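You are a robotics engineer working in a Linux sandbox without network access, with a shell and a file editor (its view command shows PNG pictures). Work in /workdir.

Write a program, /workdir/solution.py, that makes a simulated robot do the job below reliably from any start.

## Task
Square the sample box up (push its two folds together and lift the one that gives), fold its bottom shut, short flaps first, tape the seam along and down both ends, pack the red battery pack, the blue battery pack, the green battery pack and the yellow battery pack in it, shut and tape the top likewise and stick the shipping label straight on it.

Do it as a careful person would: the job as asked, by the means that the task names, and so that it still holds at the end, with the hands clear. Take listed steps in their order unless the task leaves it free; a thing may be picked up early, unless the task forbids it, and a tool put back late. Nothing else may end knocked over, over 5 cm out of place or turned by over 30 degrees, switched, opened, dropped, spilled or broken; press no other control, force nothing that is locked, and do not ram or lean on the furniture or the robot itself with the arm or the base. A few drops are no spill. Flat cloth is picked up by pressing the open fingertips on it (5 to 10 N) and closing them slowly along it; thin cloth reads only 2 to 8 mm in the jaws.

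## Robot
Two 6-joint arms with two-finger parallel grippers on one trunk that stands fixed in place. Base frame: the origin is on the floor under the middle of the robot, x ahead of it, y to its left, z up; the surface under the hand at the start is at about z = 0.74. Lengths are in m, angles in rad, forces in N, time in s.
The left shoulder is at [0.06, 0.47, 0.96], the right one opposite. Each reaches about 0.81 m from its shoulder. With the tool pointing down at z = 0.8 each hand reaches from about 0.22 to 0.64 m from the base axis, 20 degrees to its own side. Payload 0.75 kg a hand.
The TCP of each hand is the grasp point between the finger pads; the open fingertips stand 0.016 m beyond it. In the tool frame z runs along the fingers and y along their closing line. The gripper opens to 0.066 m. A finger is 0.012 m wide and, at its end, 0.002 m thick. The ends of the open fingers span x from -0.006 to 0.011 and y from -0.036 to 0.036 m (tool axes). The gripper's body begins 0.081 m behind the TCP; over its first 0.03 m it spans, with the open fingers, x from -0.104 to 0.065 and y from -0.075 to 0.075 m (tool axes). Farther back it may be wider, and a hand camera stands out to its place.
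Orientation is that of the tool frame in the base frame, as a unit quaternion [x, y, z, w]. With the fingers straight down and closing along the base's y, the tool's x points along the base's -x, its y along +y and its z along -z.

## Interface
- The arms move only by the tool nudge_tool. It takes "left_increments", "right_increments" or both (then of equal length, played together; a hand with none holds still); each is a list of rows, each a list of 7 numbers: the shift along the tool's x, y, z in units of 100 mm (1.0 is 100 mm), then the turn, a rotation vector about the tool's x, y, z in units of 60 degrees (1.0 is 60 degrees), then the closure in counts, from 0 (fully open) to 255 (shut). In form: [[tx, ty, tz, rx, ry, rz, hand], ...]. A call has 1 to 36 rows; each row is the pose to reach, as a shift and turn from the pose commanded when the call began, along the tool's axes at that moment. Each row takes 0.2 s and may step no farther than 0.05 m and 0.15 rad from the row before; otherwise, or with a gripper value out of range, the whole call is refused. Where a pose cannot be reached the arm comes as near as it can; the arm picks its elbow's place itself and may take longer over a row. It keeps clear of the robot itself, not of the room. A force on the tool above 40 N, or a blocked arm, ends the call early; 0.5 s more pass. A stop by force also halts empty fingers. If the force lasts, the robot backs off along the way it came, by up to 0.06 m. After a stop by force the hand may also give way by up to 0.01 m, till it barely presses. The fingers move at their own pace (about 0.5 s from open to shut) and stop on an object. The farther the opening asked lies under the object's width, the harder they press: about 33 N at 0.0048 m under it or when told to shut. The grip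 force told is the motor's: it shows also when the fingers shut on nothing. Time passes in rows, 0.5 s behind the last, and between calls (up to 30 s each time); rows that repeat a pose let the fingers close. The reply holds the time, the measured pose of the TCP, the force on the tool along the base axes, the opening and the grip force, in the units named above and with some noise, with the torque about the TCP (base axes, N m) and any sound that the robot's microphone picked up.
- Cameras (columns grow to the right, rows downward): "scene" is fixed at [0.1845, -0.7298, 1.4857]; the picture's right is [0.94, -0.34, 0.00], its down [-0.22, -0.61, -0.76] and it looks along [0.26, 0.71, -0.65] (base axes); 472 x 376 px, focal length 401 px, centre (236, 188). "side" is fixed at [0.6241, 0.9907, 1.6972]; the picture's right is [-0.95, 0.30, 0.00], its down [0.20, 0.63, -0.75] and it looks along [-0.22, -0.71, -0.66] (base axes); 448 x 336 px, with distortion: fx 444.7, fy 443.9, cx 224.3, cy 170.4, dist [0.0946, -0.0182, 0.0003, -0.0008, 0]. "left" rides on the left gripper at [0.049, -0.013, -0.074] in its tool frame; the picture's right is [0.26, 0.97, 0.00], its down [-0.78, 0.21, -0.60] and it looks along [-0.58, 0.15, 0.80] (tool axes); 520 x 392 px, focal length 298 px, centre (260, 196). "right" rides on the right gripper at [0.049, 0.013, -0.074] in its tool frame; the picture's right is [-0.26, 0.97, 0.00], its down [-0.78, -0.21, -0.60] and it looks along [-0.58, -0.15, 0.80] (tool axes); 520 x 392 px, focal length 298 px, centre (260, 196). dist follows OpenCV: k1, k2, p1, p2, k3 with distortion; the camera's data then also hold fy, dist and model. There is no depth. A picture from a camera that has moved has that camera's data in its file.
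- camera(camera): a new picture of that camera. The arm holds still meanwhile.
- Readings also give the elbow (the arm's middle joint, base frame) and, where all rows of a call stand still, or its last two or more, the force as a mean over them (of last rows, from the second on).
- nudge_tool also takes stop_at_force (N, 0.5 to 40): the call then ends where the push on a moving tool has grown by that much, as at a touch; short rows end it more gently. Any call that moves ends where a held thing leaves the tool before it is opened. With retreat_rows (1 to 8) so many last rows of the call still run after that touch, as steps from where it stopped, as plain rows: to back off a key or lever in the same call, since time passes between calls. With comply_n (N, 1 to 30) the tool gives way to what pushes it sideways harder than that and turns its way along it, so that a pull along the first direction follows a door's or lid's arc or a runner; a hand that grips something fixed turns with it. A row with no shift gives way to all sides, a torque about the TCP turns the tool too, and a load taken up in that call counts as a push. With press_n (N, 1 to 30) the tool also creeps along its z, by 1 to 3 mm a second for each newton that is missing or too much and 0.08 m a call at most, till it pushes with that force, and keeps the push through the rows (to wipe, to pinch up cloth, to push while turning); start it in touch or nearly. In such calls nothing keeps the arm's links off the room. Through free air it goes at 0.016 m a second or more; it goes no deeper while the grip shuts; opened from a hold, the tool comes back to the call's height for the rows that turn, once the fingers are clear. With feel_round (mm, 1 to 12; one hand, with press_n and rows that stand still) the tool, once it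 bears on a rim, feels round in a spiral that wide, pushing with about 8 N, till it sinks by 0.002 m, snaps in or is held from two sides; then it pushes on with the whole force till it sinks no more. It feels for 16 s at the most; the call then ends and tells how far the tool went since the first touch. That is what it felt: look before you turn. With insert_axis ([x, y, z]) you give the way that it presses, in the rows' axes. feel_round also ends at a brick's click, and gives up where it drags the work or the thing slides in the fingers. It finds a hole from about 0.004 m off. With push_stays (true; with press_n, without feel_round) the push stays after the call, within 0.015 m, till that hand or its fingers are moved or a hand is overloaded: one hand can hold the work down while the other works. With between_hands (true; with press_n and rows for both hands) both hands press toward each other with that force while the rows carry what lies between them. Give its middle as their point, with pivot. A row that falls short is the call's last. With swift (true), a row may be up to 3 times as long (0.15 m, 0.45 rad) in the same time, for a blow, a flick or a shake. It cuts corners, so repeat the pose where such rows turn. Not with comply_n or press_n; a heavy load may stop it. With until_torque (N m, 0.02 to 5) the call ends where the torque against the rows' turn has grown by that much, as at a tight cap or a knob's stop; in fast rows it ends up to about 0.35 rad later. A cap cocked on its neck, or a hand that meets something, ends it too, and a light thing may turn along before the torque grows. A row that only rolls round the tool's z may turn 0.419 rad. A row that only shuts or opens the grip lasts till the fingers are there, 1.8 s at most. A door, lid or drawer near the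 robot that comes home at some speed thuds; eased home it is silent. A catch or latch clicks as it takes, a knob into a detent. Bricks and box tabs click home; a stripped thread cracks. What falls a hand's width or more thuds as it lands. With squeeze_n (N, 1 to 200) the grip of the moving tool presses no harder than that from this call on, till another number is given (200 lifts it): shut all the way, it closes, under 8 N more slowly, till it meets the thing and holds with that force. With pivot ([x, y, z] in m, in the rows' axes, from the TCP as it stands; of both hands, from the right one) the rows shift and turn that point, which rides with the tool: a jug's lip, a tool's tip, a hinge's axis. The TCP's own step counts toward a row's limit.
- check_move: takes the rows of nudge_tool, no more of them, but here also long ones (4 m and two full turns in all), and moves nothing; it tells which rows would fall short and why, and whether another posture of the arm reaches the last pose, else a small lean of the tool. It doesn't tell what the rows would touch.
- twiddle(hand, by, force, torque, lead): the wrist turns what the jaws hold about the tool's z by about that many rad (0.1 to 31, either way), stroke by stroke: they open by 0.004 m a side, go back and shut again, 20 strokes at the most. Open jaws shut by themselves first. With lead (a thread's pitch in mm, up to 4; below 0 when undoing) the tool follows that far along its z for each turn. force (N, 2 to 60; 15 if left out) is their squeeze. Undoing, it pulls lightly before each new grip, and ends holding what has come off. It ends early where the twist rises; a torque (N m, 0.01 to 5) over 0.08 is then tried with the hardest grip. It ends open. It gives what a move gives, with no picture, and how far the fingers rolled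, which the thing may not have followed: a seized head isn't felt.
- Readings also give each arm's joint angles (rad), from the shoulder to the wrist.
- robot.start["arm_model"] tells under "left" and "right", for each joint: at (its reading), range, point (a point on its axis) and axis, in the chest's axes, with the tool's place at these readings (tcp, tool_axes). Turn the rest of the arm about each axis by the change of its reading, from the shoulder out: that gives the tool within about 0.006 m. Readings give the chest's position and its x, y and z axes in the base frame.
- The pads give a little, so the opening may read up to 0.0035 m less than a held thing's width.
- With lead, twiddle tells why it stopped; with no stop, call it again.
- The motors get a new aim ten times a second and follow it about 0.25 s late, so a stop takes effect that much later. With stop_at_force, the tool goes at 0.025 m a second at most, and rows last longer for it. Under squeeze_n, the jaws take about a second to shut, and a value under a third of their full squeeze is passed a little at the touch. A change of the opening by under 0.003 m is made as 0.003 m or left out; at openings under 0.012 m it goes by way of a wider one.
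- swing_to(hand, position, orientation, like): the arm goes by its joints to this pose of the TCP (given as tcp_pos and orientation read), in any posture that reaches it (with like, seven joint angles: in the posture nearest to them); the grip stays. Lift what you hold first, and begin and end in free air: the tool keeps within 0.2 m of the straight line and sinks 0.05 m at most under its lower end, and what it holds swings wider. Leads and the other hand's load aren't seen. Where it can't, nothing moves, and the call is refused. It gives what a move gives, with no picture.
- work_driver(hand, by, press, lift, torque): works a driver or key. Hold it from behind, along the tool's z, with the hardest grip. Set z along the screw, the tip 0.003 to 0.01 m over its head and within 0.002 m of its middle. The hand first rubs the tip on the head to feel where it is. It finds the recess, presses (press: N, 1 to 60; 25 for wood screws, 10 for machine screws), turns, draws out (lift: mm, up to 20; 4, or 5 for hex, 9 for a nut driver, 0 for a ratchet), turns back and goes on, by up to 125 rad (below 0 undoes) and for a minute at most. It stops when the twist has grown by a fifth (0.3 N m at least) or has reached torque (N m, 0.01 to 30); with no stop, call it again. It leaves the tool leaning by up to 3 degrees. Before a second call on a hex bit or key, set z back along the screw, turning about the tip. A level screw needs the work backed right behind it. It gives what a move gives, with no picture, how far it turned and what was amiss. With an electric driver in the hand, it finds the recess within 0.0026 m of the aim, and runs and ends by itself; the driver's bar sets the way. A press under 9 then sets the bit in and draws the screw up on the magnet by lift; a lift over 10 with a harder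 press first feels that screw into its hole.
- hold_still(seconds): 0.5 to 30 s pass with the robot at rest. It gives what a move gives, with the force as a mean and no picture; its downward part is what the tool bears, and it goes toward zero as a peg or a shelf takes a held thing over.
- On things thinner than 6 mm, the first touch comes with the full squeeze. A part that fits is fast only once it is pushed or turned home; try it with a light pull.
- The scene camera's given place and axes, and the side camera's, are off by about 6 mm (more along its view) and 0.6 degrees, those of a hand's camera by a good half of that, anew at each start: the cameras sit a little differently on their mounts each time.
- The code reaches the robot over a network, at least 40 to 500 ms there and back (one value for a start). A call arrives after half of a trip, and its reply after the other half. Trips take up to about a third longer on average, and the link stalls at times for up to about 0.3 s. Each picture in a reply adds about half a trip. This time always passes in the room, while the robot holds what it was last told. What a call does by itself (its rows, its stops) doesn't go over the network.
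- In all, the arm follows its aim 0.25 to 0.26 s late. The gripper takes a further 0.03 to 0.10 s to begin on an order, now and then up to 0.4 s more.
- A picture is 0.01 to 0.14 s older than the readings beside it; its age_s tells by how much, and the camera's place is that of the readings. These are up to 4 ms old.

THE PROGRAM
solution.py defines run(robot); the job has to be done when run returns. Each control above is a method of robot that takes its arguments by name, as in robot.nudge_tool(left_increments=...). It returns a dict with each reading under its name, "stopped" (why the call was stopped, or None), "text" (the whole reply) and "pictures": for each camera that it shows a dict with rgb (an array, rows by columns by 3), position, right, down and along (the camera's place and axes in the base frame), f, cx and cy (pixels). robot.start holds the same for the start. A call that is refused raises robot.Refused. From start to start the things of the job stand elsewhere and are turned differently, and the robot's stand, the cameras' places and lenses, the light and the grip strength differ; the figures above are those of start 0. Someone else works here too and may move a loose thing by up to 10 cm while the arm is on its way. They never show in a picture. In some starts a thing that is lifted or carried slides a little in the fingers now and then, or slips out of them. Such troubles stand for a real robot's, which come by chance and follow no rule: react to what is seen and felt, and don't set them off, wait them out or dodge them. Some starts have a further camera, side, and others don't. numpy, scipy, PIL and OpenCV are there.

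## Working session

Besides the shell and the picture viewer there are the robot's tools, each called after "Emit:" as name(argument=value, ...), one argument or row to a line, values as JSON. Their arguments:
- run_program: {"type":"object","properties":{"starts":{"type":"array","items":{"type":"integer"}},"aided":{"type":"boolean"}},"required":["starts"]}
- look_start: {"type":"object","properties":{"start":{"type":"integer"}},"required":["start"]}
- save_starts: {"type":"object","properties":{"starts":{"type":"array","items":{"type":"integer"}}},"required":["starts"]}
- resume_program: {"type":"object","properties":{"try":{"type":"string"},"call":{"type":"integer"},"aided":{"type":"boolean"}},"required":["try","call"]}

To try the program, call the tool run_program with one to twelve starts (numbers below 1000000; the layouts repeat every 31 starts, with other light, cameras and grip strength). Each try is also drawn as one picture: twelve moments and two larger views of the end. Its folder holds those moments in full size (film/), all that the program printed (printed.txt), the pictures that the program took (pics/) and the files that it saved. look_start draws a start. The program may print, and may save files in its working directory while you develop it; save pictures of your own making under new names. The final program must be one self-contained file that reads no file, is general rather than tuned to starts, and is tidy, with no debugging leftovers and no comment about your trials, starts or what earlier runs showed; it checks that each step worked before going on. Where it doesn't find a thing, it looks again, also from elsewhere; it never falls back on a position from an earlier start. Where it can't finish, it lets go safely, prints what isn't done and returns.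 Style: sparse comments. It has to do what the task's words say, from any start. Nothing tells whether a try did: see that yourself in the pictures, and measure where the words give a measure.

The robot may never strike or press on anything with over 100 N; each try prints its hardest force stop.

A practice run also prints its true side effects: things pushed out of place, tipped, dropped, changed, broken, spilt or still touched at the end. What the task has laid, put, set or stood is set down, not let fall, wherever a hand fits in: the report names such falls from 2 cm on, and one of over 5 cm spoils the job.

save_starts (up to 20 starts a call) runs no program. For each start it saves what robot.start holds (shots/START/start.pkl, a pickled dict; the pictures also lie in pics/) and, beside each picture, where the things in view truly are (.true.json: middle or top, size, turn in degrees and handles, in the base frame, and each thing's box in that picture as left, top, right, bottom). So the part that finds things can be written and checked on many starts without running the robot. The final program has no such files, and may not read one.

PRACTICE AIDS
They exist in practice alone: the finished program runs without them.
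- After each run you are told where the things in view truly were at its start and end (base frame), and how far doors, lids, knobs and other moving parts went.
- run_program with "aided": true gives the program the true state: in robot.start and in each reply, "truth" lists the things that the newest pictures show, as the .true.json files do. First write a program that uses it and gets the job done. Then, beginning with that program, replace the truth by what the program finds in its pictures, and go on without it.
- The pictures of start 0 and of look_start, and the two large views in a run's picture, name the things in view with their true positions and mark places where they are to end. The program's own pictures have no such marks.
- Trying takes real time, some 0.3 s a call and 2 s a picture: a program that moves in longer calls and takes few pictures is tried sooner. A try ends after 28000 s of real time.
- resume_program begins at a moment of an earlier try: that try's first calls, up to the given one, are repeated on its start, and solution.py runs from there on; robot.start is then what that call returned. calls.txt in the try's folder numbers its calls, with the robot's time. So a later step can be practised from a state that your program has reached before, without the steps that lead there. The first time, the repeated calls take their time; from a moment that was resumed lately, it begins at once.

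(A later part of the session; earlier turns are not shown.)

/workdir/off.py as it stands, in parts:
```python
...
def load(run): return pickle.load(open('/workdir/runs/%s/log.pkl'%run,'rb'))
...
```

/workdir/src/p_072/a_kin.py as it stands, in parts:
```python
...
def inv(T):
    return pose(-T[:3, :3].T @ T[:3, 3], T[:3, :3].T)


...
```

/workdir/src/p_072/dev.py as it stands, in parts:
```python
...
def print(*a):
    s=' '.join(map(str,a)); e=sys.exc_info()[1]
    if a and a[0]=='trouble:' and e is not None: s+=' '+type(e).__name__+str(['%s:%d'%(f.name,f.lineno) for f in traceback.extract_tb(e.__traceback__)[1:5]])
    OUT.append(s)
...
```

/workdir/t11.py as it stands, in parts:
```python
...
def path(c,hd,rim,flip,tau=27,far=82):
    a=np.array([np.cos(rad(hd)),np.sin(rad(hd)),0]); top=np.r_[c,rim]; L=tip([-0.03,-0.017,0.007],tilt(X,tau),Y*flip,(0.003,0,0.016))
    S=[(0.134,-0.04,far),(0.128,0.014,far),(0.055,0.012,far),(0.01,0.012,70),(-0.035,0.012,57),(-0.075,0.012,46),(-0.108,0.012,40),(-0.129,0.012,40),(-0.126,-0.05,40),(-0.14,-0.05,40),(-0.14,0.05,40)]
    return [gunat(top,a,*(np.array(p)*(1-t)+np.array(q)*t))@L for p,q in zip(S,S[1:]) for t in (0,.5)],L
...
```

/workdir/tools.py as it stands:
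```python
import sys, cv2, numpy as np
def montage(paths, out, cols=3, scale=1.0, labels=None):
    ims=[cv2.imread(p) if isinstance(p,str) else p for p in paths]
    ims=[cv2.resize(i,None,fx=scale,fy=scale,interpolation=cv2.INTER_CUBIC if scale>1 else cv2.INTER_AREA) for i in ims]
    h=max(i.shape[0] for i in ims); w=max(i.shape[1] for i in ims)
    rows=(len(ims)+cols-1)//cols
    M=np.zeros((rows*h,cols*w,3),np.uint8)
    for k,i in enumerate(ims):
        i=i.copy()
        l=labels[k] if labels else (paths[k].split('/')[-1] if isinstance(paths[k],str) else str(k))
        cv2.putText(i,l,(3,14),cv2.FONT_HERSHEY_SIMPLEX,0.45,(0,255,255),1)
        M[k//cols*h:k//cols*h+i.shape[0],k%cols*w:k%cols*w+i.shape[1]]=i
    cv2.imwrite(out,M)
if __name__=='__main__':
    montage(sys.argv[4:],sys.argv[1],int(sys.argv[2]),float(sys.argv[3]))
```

View /workdir/v/a.png

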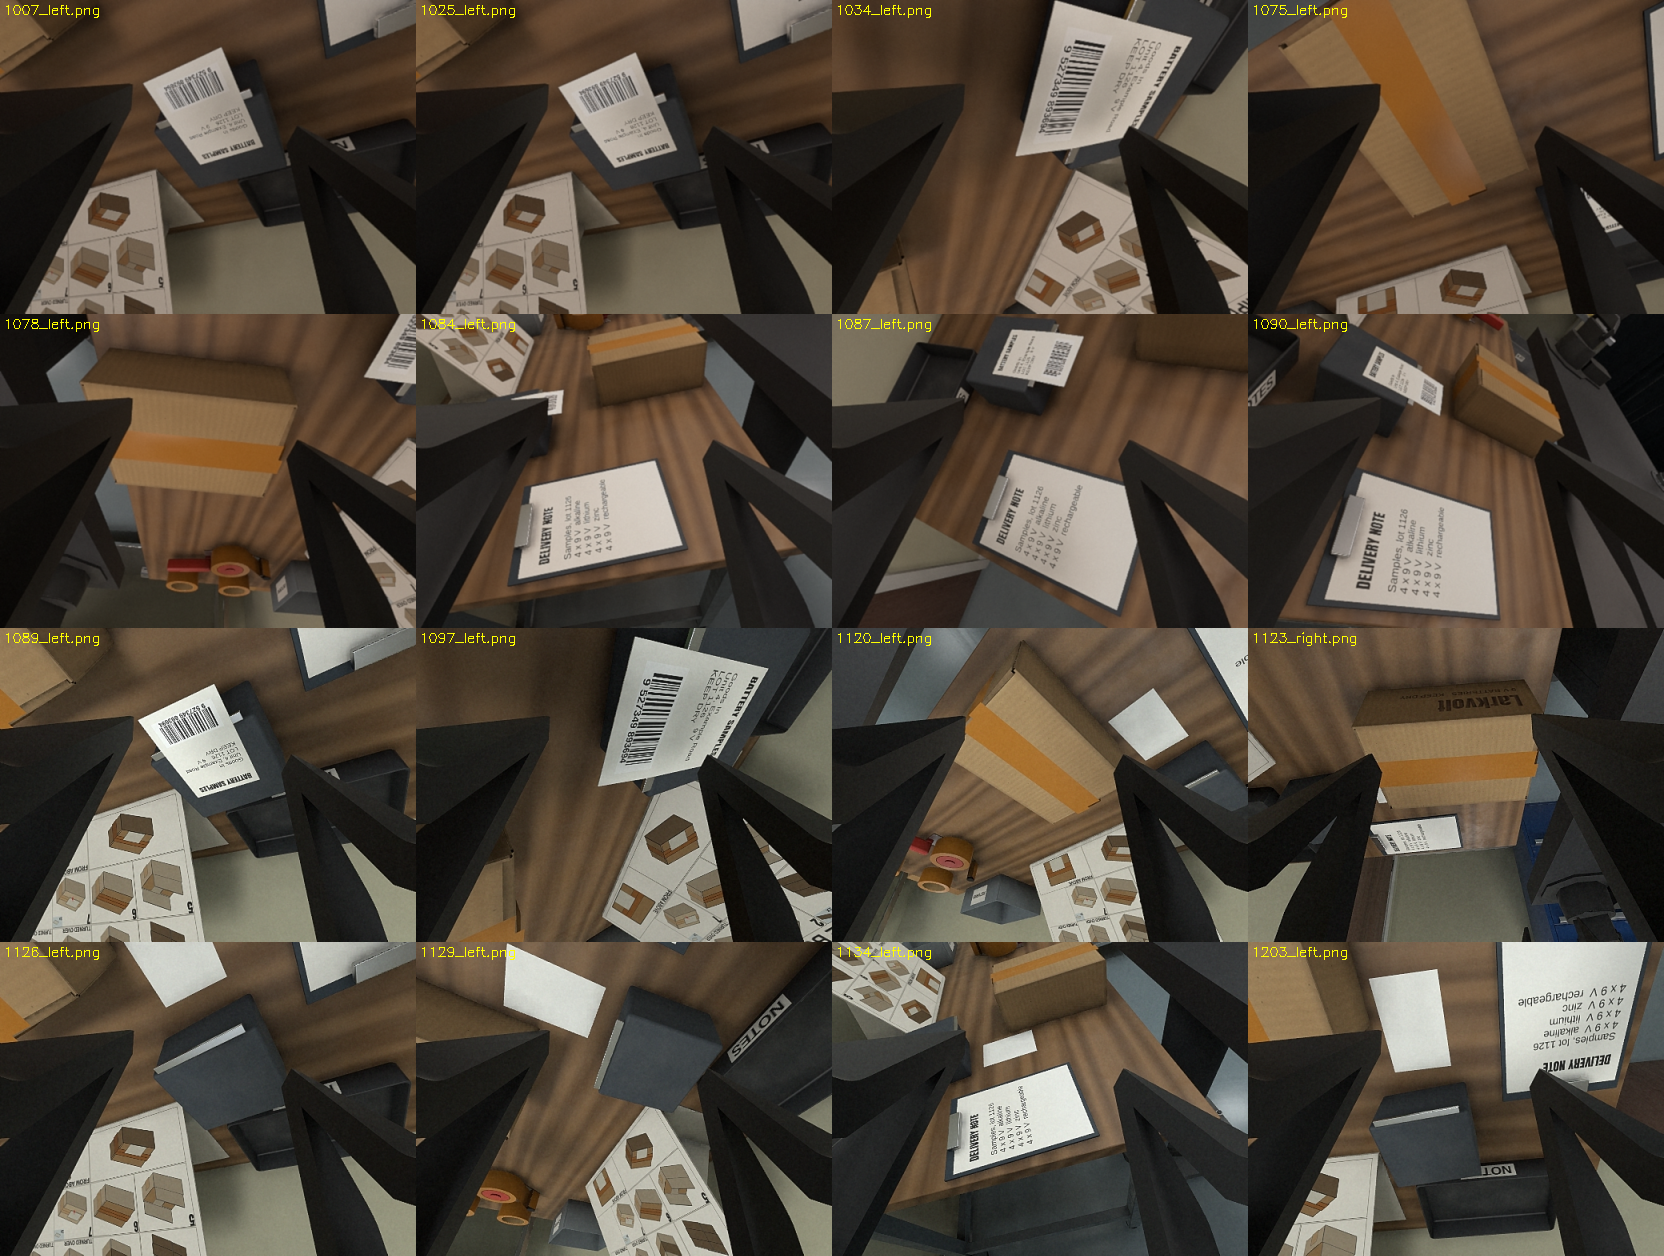

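```bash
cd /workdir; cat > t88.py <<'E'
import json,glob,os,numpy as np
for d in sorted(glob.glob('runs/07[02]_start*'))+sorted(glob.glob('runs/06[1-8]_start*')):
    fs=sorted(glob.glob(d+'/pics/*.json'),key=lambda f:int(os.path.basename(f).split('_')[0]))
    out=[]
    for f in fs:
        h=f.split('_')[-1][:-5]
        if h not in('left','right'): continue
        j=json.load(open(f)); s=1 if h=='left' else -1
        if 'position' not in j: continue
        C=np.array([j['right'],j['down'],j['along']]).T
        E=np.array([[0.26*s,0.97,0],[-0.78,0.21*s,-0.6],[-0.58,0.15*s,0.8]]).T
        R=C@np.linalg.inv(E); p=np.array(j['position'])-R@[0.049,-0.013*s,-0.074]
        if abs(R[2,1])>0.4 and p[2]<0.87 and p[0]>0.42 and p[1]>-0.25 and R[0,2]>0.3 and int(os.path.basename(f).split('_')[0])>700:
            out.append('%s %s pitch %.0f yaw %.0f k %d p %s'%(os.path.basename(f)[:-5],h[0],np.degrees(np.arccos(-R[2,2])),np.degrees(np.arctan2(R[1,2],R[0,2])),np.sign(R[2,1]),(p*1000).round().astype(int)))
    t=open(d+'/printed.txt').read() if os.path.exists(d+'/printed.txt') else ''
    if out: print(d[5:],t.count('left hand): the held'),out)
E
python3 t88.py | cut -c1-260
```

```text
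070_start229 0 ['895_right r pitch 35 yaw 9 k -1 p [560 -97 850]']
070_start230 0 ['834_right r pitch 34 yaw -10 k -1 p [539 -86 852]']
070_start234 2 ['919_left l pitch 33 yaw 1 k 1 p [563  95 846]']
070_start235 0 ['842_left l pitch 37 yaw -11 k 1 p [527  58 853]']
070_start236 1 ['867_left l pitch 36 yaw 15 k 1 p [531 112 851]']
070_start239 1 ['983_left l pitch 37 yaw 1 k 1 p [586 108 854]']
070_start240 0 ['870_right r pitch 38 yaw 23 k -1 p [ 502 -100  852]', '906_right r pitch 67 yaw 29 k 1 p [ 460 -117  842]']
070_start241 0 ['816_left l pitch 65 yaw 2 k 1 p [522 157 832]']
070_start243 0 ['988_left l pitch 36 yaw 2 k 1 p [522  80 852]']
072_start311 2 ['990_left l pitch 34 yaw 7 k 1 p [538  86 841]', '1027_left l pitch 35 yaw 2 k 1 p [526  90 845]', '1097_left l pitch 35 yaw 1 k 1 p [528  89 847]']
072_start312 1 ['933_left l pitch 46 yaw 10 k 1 p [585 100 849]']
072_start314 3 ['913_left l pitch 35 yaw -1 k 1 p [542  45 847]']
072_start316 0 ['949_left l pitch 34 yaw 6 k 1 p [534  20 844]']
072_start317 0 ['1028_right r pitch 35 yaw 23 k -1 p [546   9 848]']
072_start318 2 ['853_left l pitch 36 yaw 2 k 1 p [540 118 850]', '891_left l pitch 36 yaw 2 k 1 p [520 121 848]', '1034_left l pitch 36 yaw 1 k 1 p [521 119 848]', '1179_left l pitch 36 yaw 2 k 1 p [520 120 847]']
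072_start319 0 ['869_left l pitch 66 yaw -0 k 1 p [571 116 837]']
072_start321 0 ['984_left l pitch 37 yaw 16 k 1 p [490  90 852]']
061_start124 0 ['773_left l pitch 67 yaw 2 k 1 p [519 171 838]']
061_start125 0 ['849_left l pitch 35 yaw 6 k 1 p [539  84 845]']
061_start126 0 ['780_left l pitch 45 yaw 10 k 1 p [583 103 845]']
061_start127 0 ['885_left l pitch 56 yaw -3 k 1 p [535  84 842]']
061_start128 1 ['986_left l pitch 35 yaw -1 k 1 p [542  49 847]']
061_start129 1 ['1395_left l pitch 67 yaw -9 k -1 p [512 134 839]']
061_start132 0 ['798_left l pitch 57 yaw -0 k 1 p [531 114 841]']
061_start133 0 ['826_left l pitch 66 yaw -0 k 1 p [575 115 835]']
061_start134 0 ['1255_right r pitch 38 yaw 17 k -1 p [519 -51 855]']
064_start129 0 ['978_left l pitch 67 yaw -22 k -1 p [514 138 842]']
068_start162 0 ['1014_right r pitch 35 yaw 24 k -1 p [543   7 845]', '1046_right r pitch 35 yaw 23 k -1 p [527   4 850]']
068_start166 0 ['1122_left l pitch 37 yaw 16 k 1 p [491  88 855]']
068_start169 0 ['879_right r pitch 36 yaw 25 k -1 p [540   3 848]']
068_start170 2 ['964_left l pitch 36 yaw 9 k 1 p [546  72 848]', '999_left l pitch 36 yaw 6 k 1 p [528  77 848]']
068_start171 2 ['989_left l pitch 35 yaw 1 k 1 p [518  66 848]', '1024_left l pitch 35 yaw 1 k 1 p [492  70 846]', '1062_left l pitch 35 yaw 1 k 1 p [495  69 845]']
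068_start175 2 ['950_left l pitch 54 yaw -7 k 1 p [541 104 838]']
068_start180 1 ['878_left l pitch 66 yaw -3 k 1 p [523  67 837]']
068_start182 0 ['952_left l pitch 67 yaw -1 k 1 p [575 108 840]', '1096_left l pitch 67 yaw -1 k 1 p [575 107 840]']
068_start185 0 ['1068_left l pitch 62 yaw 1 k 1 p [592 259 825]', '1096_left l pitch 61 yaw 1 k 1 p [591 261 822]']
```

```bash
cd /workdir; grep -n "^def tip" -A8 p/a_kin.py; grep -n "^def lean" -A4 p/a_kin.py; grep -n "^TIP\|^OPEN\|^FLIP" p/a_kin.py; cat p/dev.py | sed -n 95,178p
```

```text
81:def tip(p, z, y, at=TIP):
82-    """The tool pose that puts the fingertips at p."""
83-    R = frame(z, y)
84-    return pose(np.asarray(p) - R @ at, R)
85-
86-
87-def lean(way, degrees):
88-    return unit(way) * np.sin(rad(degrees)) - Z * np.cos(rad(degrees))
89-
87:def lean(way, degrees):
88-    return unit(way) * np.sin(rad(degrees)) - Z * np.cos(rad(degrees))
89-
90-
91-def flat(x, y, yaw, z=TABLE):
16:OPEN, SHUT = 0, 255
18:TIP = np.array([0.003, 0, 0.016])
127:FLIP = pose([0, 0, 0], turn(Z, np.pi))
def measure_gun(self,least):
    rig=self.rig; shoot=rig.shoot; got=[]; H=self.gun; n0=rig.robot.n
    rig.shoot=lambda h: got.append(shoot(h)) or got[-1]
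    try: ok=_measure(self,least)
    finally: del rig.shoot
    D=inv(H)@self.gun; s='  [%d] in hand: roller %s turn %s'%(rig.robot.n,((apply(D,Gun.ROLLER)-Gun.ROLLER)*1000).round(1),np.degrees(rotvec(D[:3,:3])).round(1))
    if rig.robot.truth:
        rig.robot.camera(camera='side' if 'side' in CFG['cams'] else 'scene')
        for t in [t for t in rig.robot.truth if t['n']>n0 and t['name']=='red tape gun'][-1:]:
            G=inv(rig.now('right')@self.gun)@rig.robot.gauge; s+=' true: centre %s handle %s'%(((apply(G,t['centre'])-[0,0,0.029])*1000).round(),((apply(G,t['handles'][0])-[-0.094,-0.0175,0.029])*1000).round())
    FINDS.append(dict(n=rig.robot.n,name='held',H=H,H2=self.gun,views=[packv([got[0][0]])],k='held')); m=HeldGun(H); x,sh=snap([got[0][0]],m,np.zeros(6),m.spread,(25,15,8,5,3)); print(s,'share %.2f'%sh,(x[[0,2]]*1000).round(),ok); return ok
Job.measure_gun=measure_gun
_scan=Bench.scan
def scan(self):
    shots=_scan(self); self.rig.robot.shots=shots; return shots
Bench.scan=scan
_look=Rig.look
def look(self,h,*a,**k):
    v=_look(self,h,*a,**k); who=sys._getframe(1).f_code.co_name
    if who in('taped','in_box'): FINDS.append(dict(n=self.robot.n,name=who,views=[packv([v])],k=who,at=copy.deepcopy(sys._getframe(1).f_locals['self'].bench.at)))
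    return v
Rig.look=look
def after_survey(job,spy):
    b=job.bench; P=[];Q=[]
    for name in PACKS+('gun','label'):
        tx=true_state(spy.truth,name,b.model[name],b.at[name],np.eye(4))
        if tx is not None and np.linalg.norm((tx-b.at[name])[:2])<0.02: P.append(tx[:2]); Q.append(b.at[name][:2])
    if P:
        P=np.c_[P,np.full(len(P),TABLE)]; Q=np.c_[Q,np.full(len(Q),TABLE)]
        r=least_squares(lambda p:(apply(flat(*p,0),P)-Q).ravel(),np.zeros(3),loss='soft_l1',f_scale=0.001); spy.gauge=flat(*r.x,0); print('  gauge',((apply(spy.gauge,[.4,0,0])-[.4,0,0])*1000).round(1),'%.2f'%np.degrees(r.x[2]))
    V=[v for *_,v in spy.shots]
    for name in b.at:
        m=b.model[name]; tx=true_state(spy.truth,name,m,b.at[name],spy.gauge) if spy.truth else None
        print('  %s share %.2f at %s'%(name,snap(V,m,b.at[name],m.spread,(2,))[1],fmt(b.at[name][:4])),'' if tx is None else '| err '+fmt((b.at[name]-tx)[:4]))
    pickle.dump(([(h,q) for h,q,_ in spy.shots],packv(V),job.rig.lens,spy.truth,spy.gauge),open('survey.pkl','wb'))
def checkpoint(job,spy,k):
    job.rig.robot=None; last=job.rig.last; job.rig.last={a:b for a,b in last.items() if a!='pictures'}
    class P(pickle.Pickler):
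        def persistent_id(self,o): return o.__name__ if isinstance(o,type) and globals().get(o.__name__) is o and o.__module__==Job.__module__ else None
    P(open('ck%02d.pkl'%k,'wb')).dump((job,spy.n,spy.gauge,CFG['cams'])); job.rig.robot=spy
    return P
class U(pickle.Unpickler):
    def persistent_load(self,name): return globals()[name]
class PP(pickle.Pickler):
    def persistent_id(self,o): return o.__name__ if isinstance(o,type) and globals().get(o.__name__) is o and o.__module__==Job.__module__ else None
def sync(job,spy):
    T=spy.camera(camera='scene')['truth']
    if 'side' in CFG['cams']: T=T+spy.camera(camera='side')['truth']
    P={tuple(np.round(t['centre'],2)):t for t in T if t['name']=='battery pack'}
    for name in PACKS: job.rig.blocks[name]=[]
    for name,t in zip(PACKS,P.values()): job.bench.note(name,Pack(name,t['centre'][2]-TABLE+0.01),np.r_[t['centre'][:2],rad(t['yaw']),0])
def main(robot):
    spy=Spy(robot); first=0
    if robot.start['time']>1:
        cks=[(f,U(open(f,'rb')).load()) for r in CFG['resume'] for f in glob.glob('/workdir/runs/%s*/ck*.pkl'%r)]
        f,ck=min(cks,key=lambda c:1e-4*abs(c[1][0].rig.last['time']-robot.start['time'])+sum(np.abs(np.array(c[1][0].rig.last[h+'_tcp_pos'])-robot.start[h+'_tcp_pos']).sum()*10+np.abs(np.array(c[1][0].rig.last[h+'_joint angles'])-robot.start[h+'_joint angles']).sum() for h in HANDS)); first=int(f[-6:-4])
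        if 'ck' in CFG or len(ck)>4:
            if len(ck)>4: CFG.update(ck[4]); ck=ck[:4]
            else: f='/workdir/runs/%s/ck%02d.pkl'%CFG['ck']; ck=U(open(f,'rb')).load(); first=CFG['ck'][1]
            rig=ck[0].rig; rig.take(robot.start)
            for h in HANDS: rig.restart(h,rig.q[h]); rig.adrift.add(h)
        job,spy.n,spy.gauge,CFG['cams']=ck; job.rig.robot=spy; spy.rig=job.rig; print('resumed',f,job.rig.last['time'],robot.start['time'])
        exec(CFG.get('do',''),globals(),locals())
    else: job=Job(spy); CFG['cams']=list(robot.start['pictures'])
    spy.rig=job.rig
    for k,(text,action,*args) in list(enumerate(job.steps()))[first:CFG['stop']]:
        print('== %d %s [%d] t=%.0f'%(k,text,spy.n,job.rig.last['time'])); checkpoint(job,spy,k)
        try: action(*args) if CFG['strict'] else job.attempt(action,*args)
        except Trouble:
            if action!=job.stow_gun: raise
            print('trouble: NOT STOWED')
        finally:
            if CFG['snaps'] and k:
                c='side' if 'side' in CFG['cams'] else 'scene'; cv2.imwrite('s%02d.png'%k,spy.camera(camera=c)['pictures'][c]['rgb'][...,::-1])
        if k==0: after_survey(job,spy)
    checkpoint(job,spy,k+1)
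    job.recover()
    print('DONE t=%.0f'%job.rig.last['time'])
def run(robot):
    try: main(robot)
    except BaseException as e: print('FAILED',repr(e),[(f.name,f.lineno) for f in traceback.extract_tb(e.__traceback__)[2:]])
    finally:
        PP(open('log.pkl','wb')).dump((LOG,FINDS)); open('out.txt','w').write('\n'.join(OUT)+'\n')
        builtins.print([s for s in OUT if s.startswith('==')][-1:],*[s[:200] for s in OUT if s.startswith(('trouble','FAILED','DONE'))][-4:],sep='\n')
```

```bash
cd /workdir; d=runs/072_start318/pics; e=runs/072_start311/pics; python3 tools.py v/a.png 4 0.9 $d/853_left.png $d/891_left.png $d/1034_left.png $d/1179_left.png $e/990_left.png $e/1027_left.png $e/1097_left.png $e/1013_right.png runs/068_start171/pics/989_left.png runs/068_start171/pics/1024_left.png runs/068_start171/pics/1062_left.png runs/068_start170/pics/999_left.png; grep -A40 "== 22" runs/068_start171/out.txt | cut -c1-200 | head -40;  grep -A30 "== 22" runs/068_start170/out.txt | cut -c1-200 | head -30
```

```text
== 22 stick the label on [913] t=2018
  [916] label k=0 looks=1 share 1.00 at 591.6 72.2 0.9 1.7 | err -0.7 -0.5 0.3 1.4
  [925] near label True share 0.98 moved -0.9 -0.1 0.0 -0.0
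   [932] ['stick_label:2268', 'lay_label:2304'] stopped in row 7 (left hand): the held thing left the tool; the commanded pose is now the measured one
trouble: stopped in row 7 (left hand): the held thing left the tool; the commanded pose is now the measured one Trouble['stick_label:2268', 'lay_label:2304', 'follow:358', 'play:326']
  [945] box k=0 looks=1 share 0.59 at 364.9 -28.7 0.6 -0.2 -2.6 90.0 90.0 90.0 90.0 | err 0.0 -0.3 -0.2 -0.1 -0.1 -0.3 -0.3 -1.0 -0.8
  [948] label k=0 looks=1 share 0.94 at 566.6 74.4 0.6 1.2 | err -0.7 0.0 -1.0 3.0
  [951] label k=0 looks=1 share 0.83 at 565.9 74.7 0.6 1.0 | err -1.4 0.3 -1.1 2.8
  [959] near label True share 0.70 moved -2.2 -0.7 0.3 0.1
   [966] ['stick_label:2268', 'lay_label:2304'] stopped in row 4 (left hand): the held thing left the tool; the commanded pose is now the measured one
trouble: stopped in row 4 (left hand): the held thing left the tool; the commanded pose is now the measured one Trouble['stick_label:2268', 'lay_label:2304', 'follow:358', 'play:326']
  [979] box k=0 looks=1 share 0.57 at 365.0 -28.7 0.7 -0.3 -2.6 90.0 90.0 90.0 90.0 | err 0.1 -0.4 -0.2 -0.3 -0.1 -0.3 -0.3 -1.0 -0.8
  [985] label k=0 looks=2 share 0.92 at 567.5 74.4 0.7 0.7 | err 0.2 1.0 -1.9 2.5
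  [988] label k=0 looks=1 share 0.88 at 567.4 74.0 1.1 0.9 | err 0.1 0.6 -1.5 2.6
  [997] near label True share 0.62 moved -3.7 -0.6 0.6 0.1
  [1036] label k=0 looks=1 share 1.00 at 390.6 1.3 1.0 1.5 | err -0.5 -0.2 -0.6 -0.5
DONE t=2263
== 22 stick the label on [888] t=1833
  [891] label k=0 looks=1 share 1.00 at 617.2 90.3 11.0 1.5 | err -1.0 0.5 0.1 1.3
  [901] near label True share 0.91 moved -0.6 -0.4 0.0 -0.2
   [908] ['stick_label:2268', 'lay_label:2304'] stopped in row 7 (left hand): the held thing left the tool; the commanded pose is now the measured one
trouble: stopped in row 7 (left hand): the held thing left the tool; the commanded pose is now the measured one Trouble['stick_label:2268', 'lay_label:2304', 'follow:358', 'play:326']
  [921] box k=0 looks=1 share 0.53 at 367.8 -17.2 0.8 -0.8 -2.1 90.0 90.0 90.0 90.0 | err -0.2 -0.5 -0.1 -0.8 -0.1 -0.3 -0.3 -0.6 -0.7
  [924] label k=0 looks=1 share 0.98 at 601.5 88.9 7.5 1.3 | err -0.8 0.1 -0.3 2.1
  [927] label k=0 looks=1 share 0.96 at 600.6 88.8 7.4 1.1 | err -1.6 -0.1 -0.5 1.9
  [935] near label True share 0.87 moved -1.5 -0.6 0.5 -0.0
  [973] label k=0 looks=1 share 1.00 at 371.0 34.0 4.8 1.5 | err -0.1 -0.3 -0.1 0.0
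DONE t=2026
```

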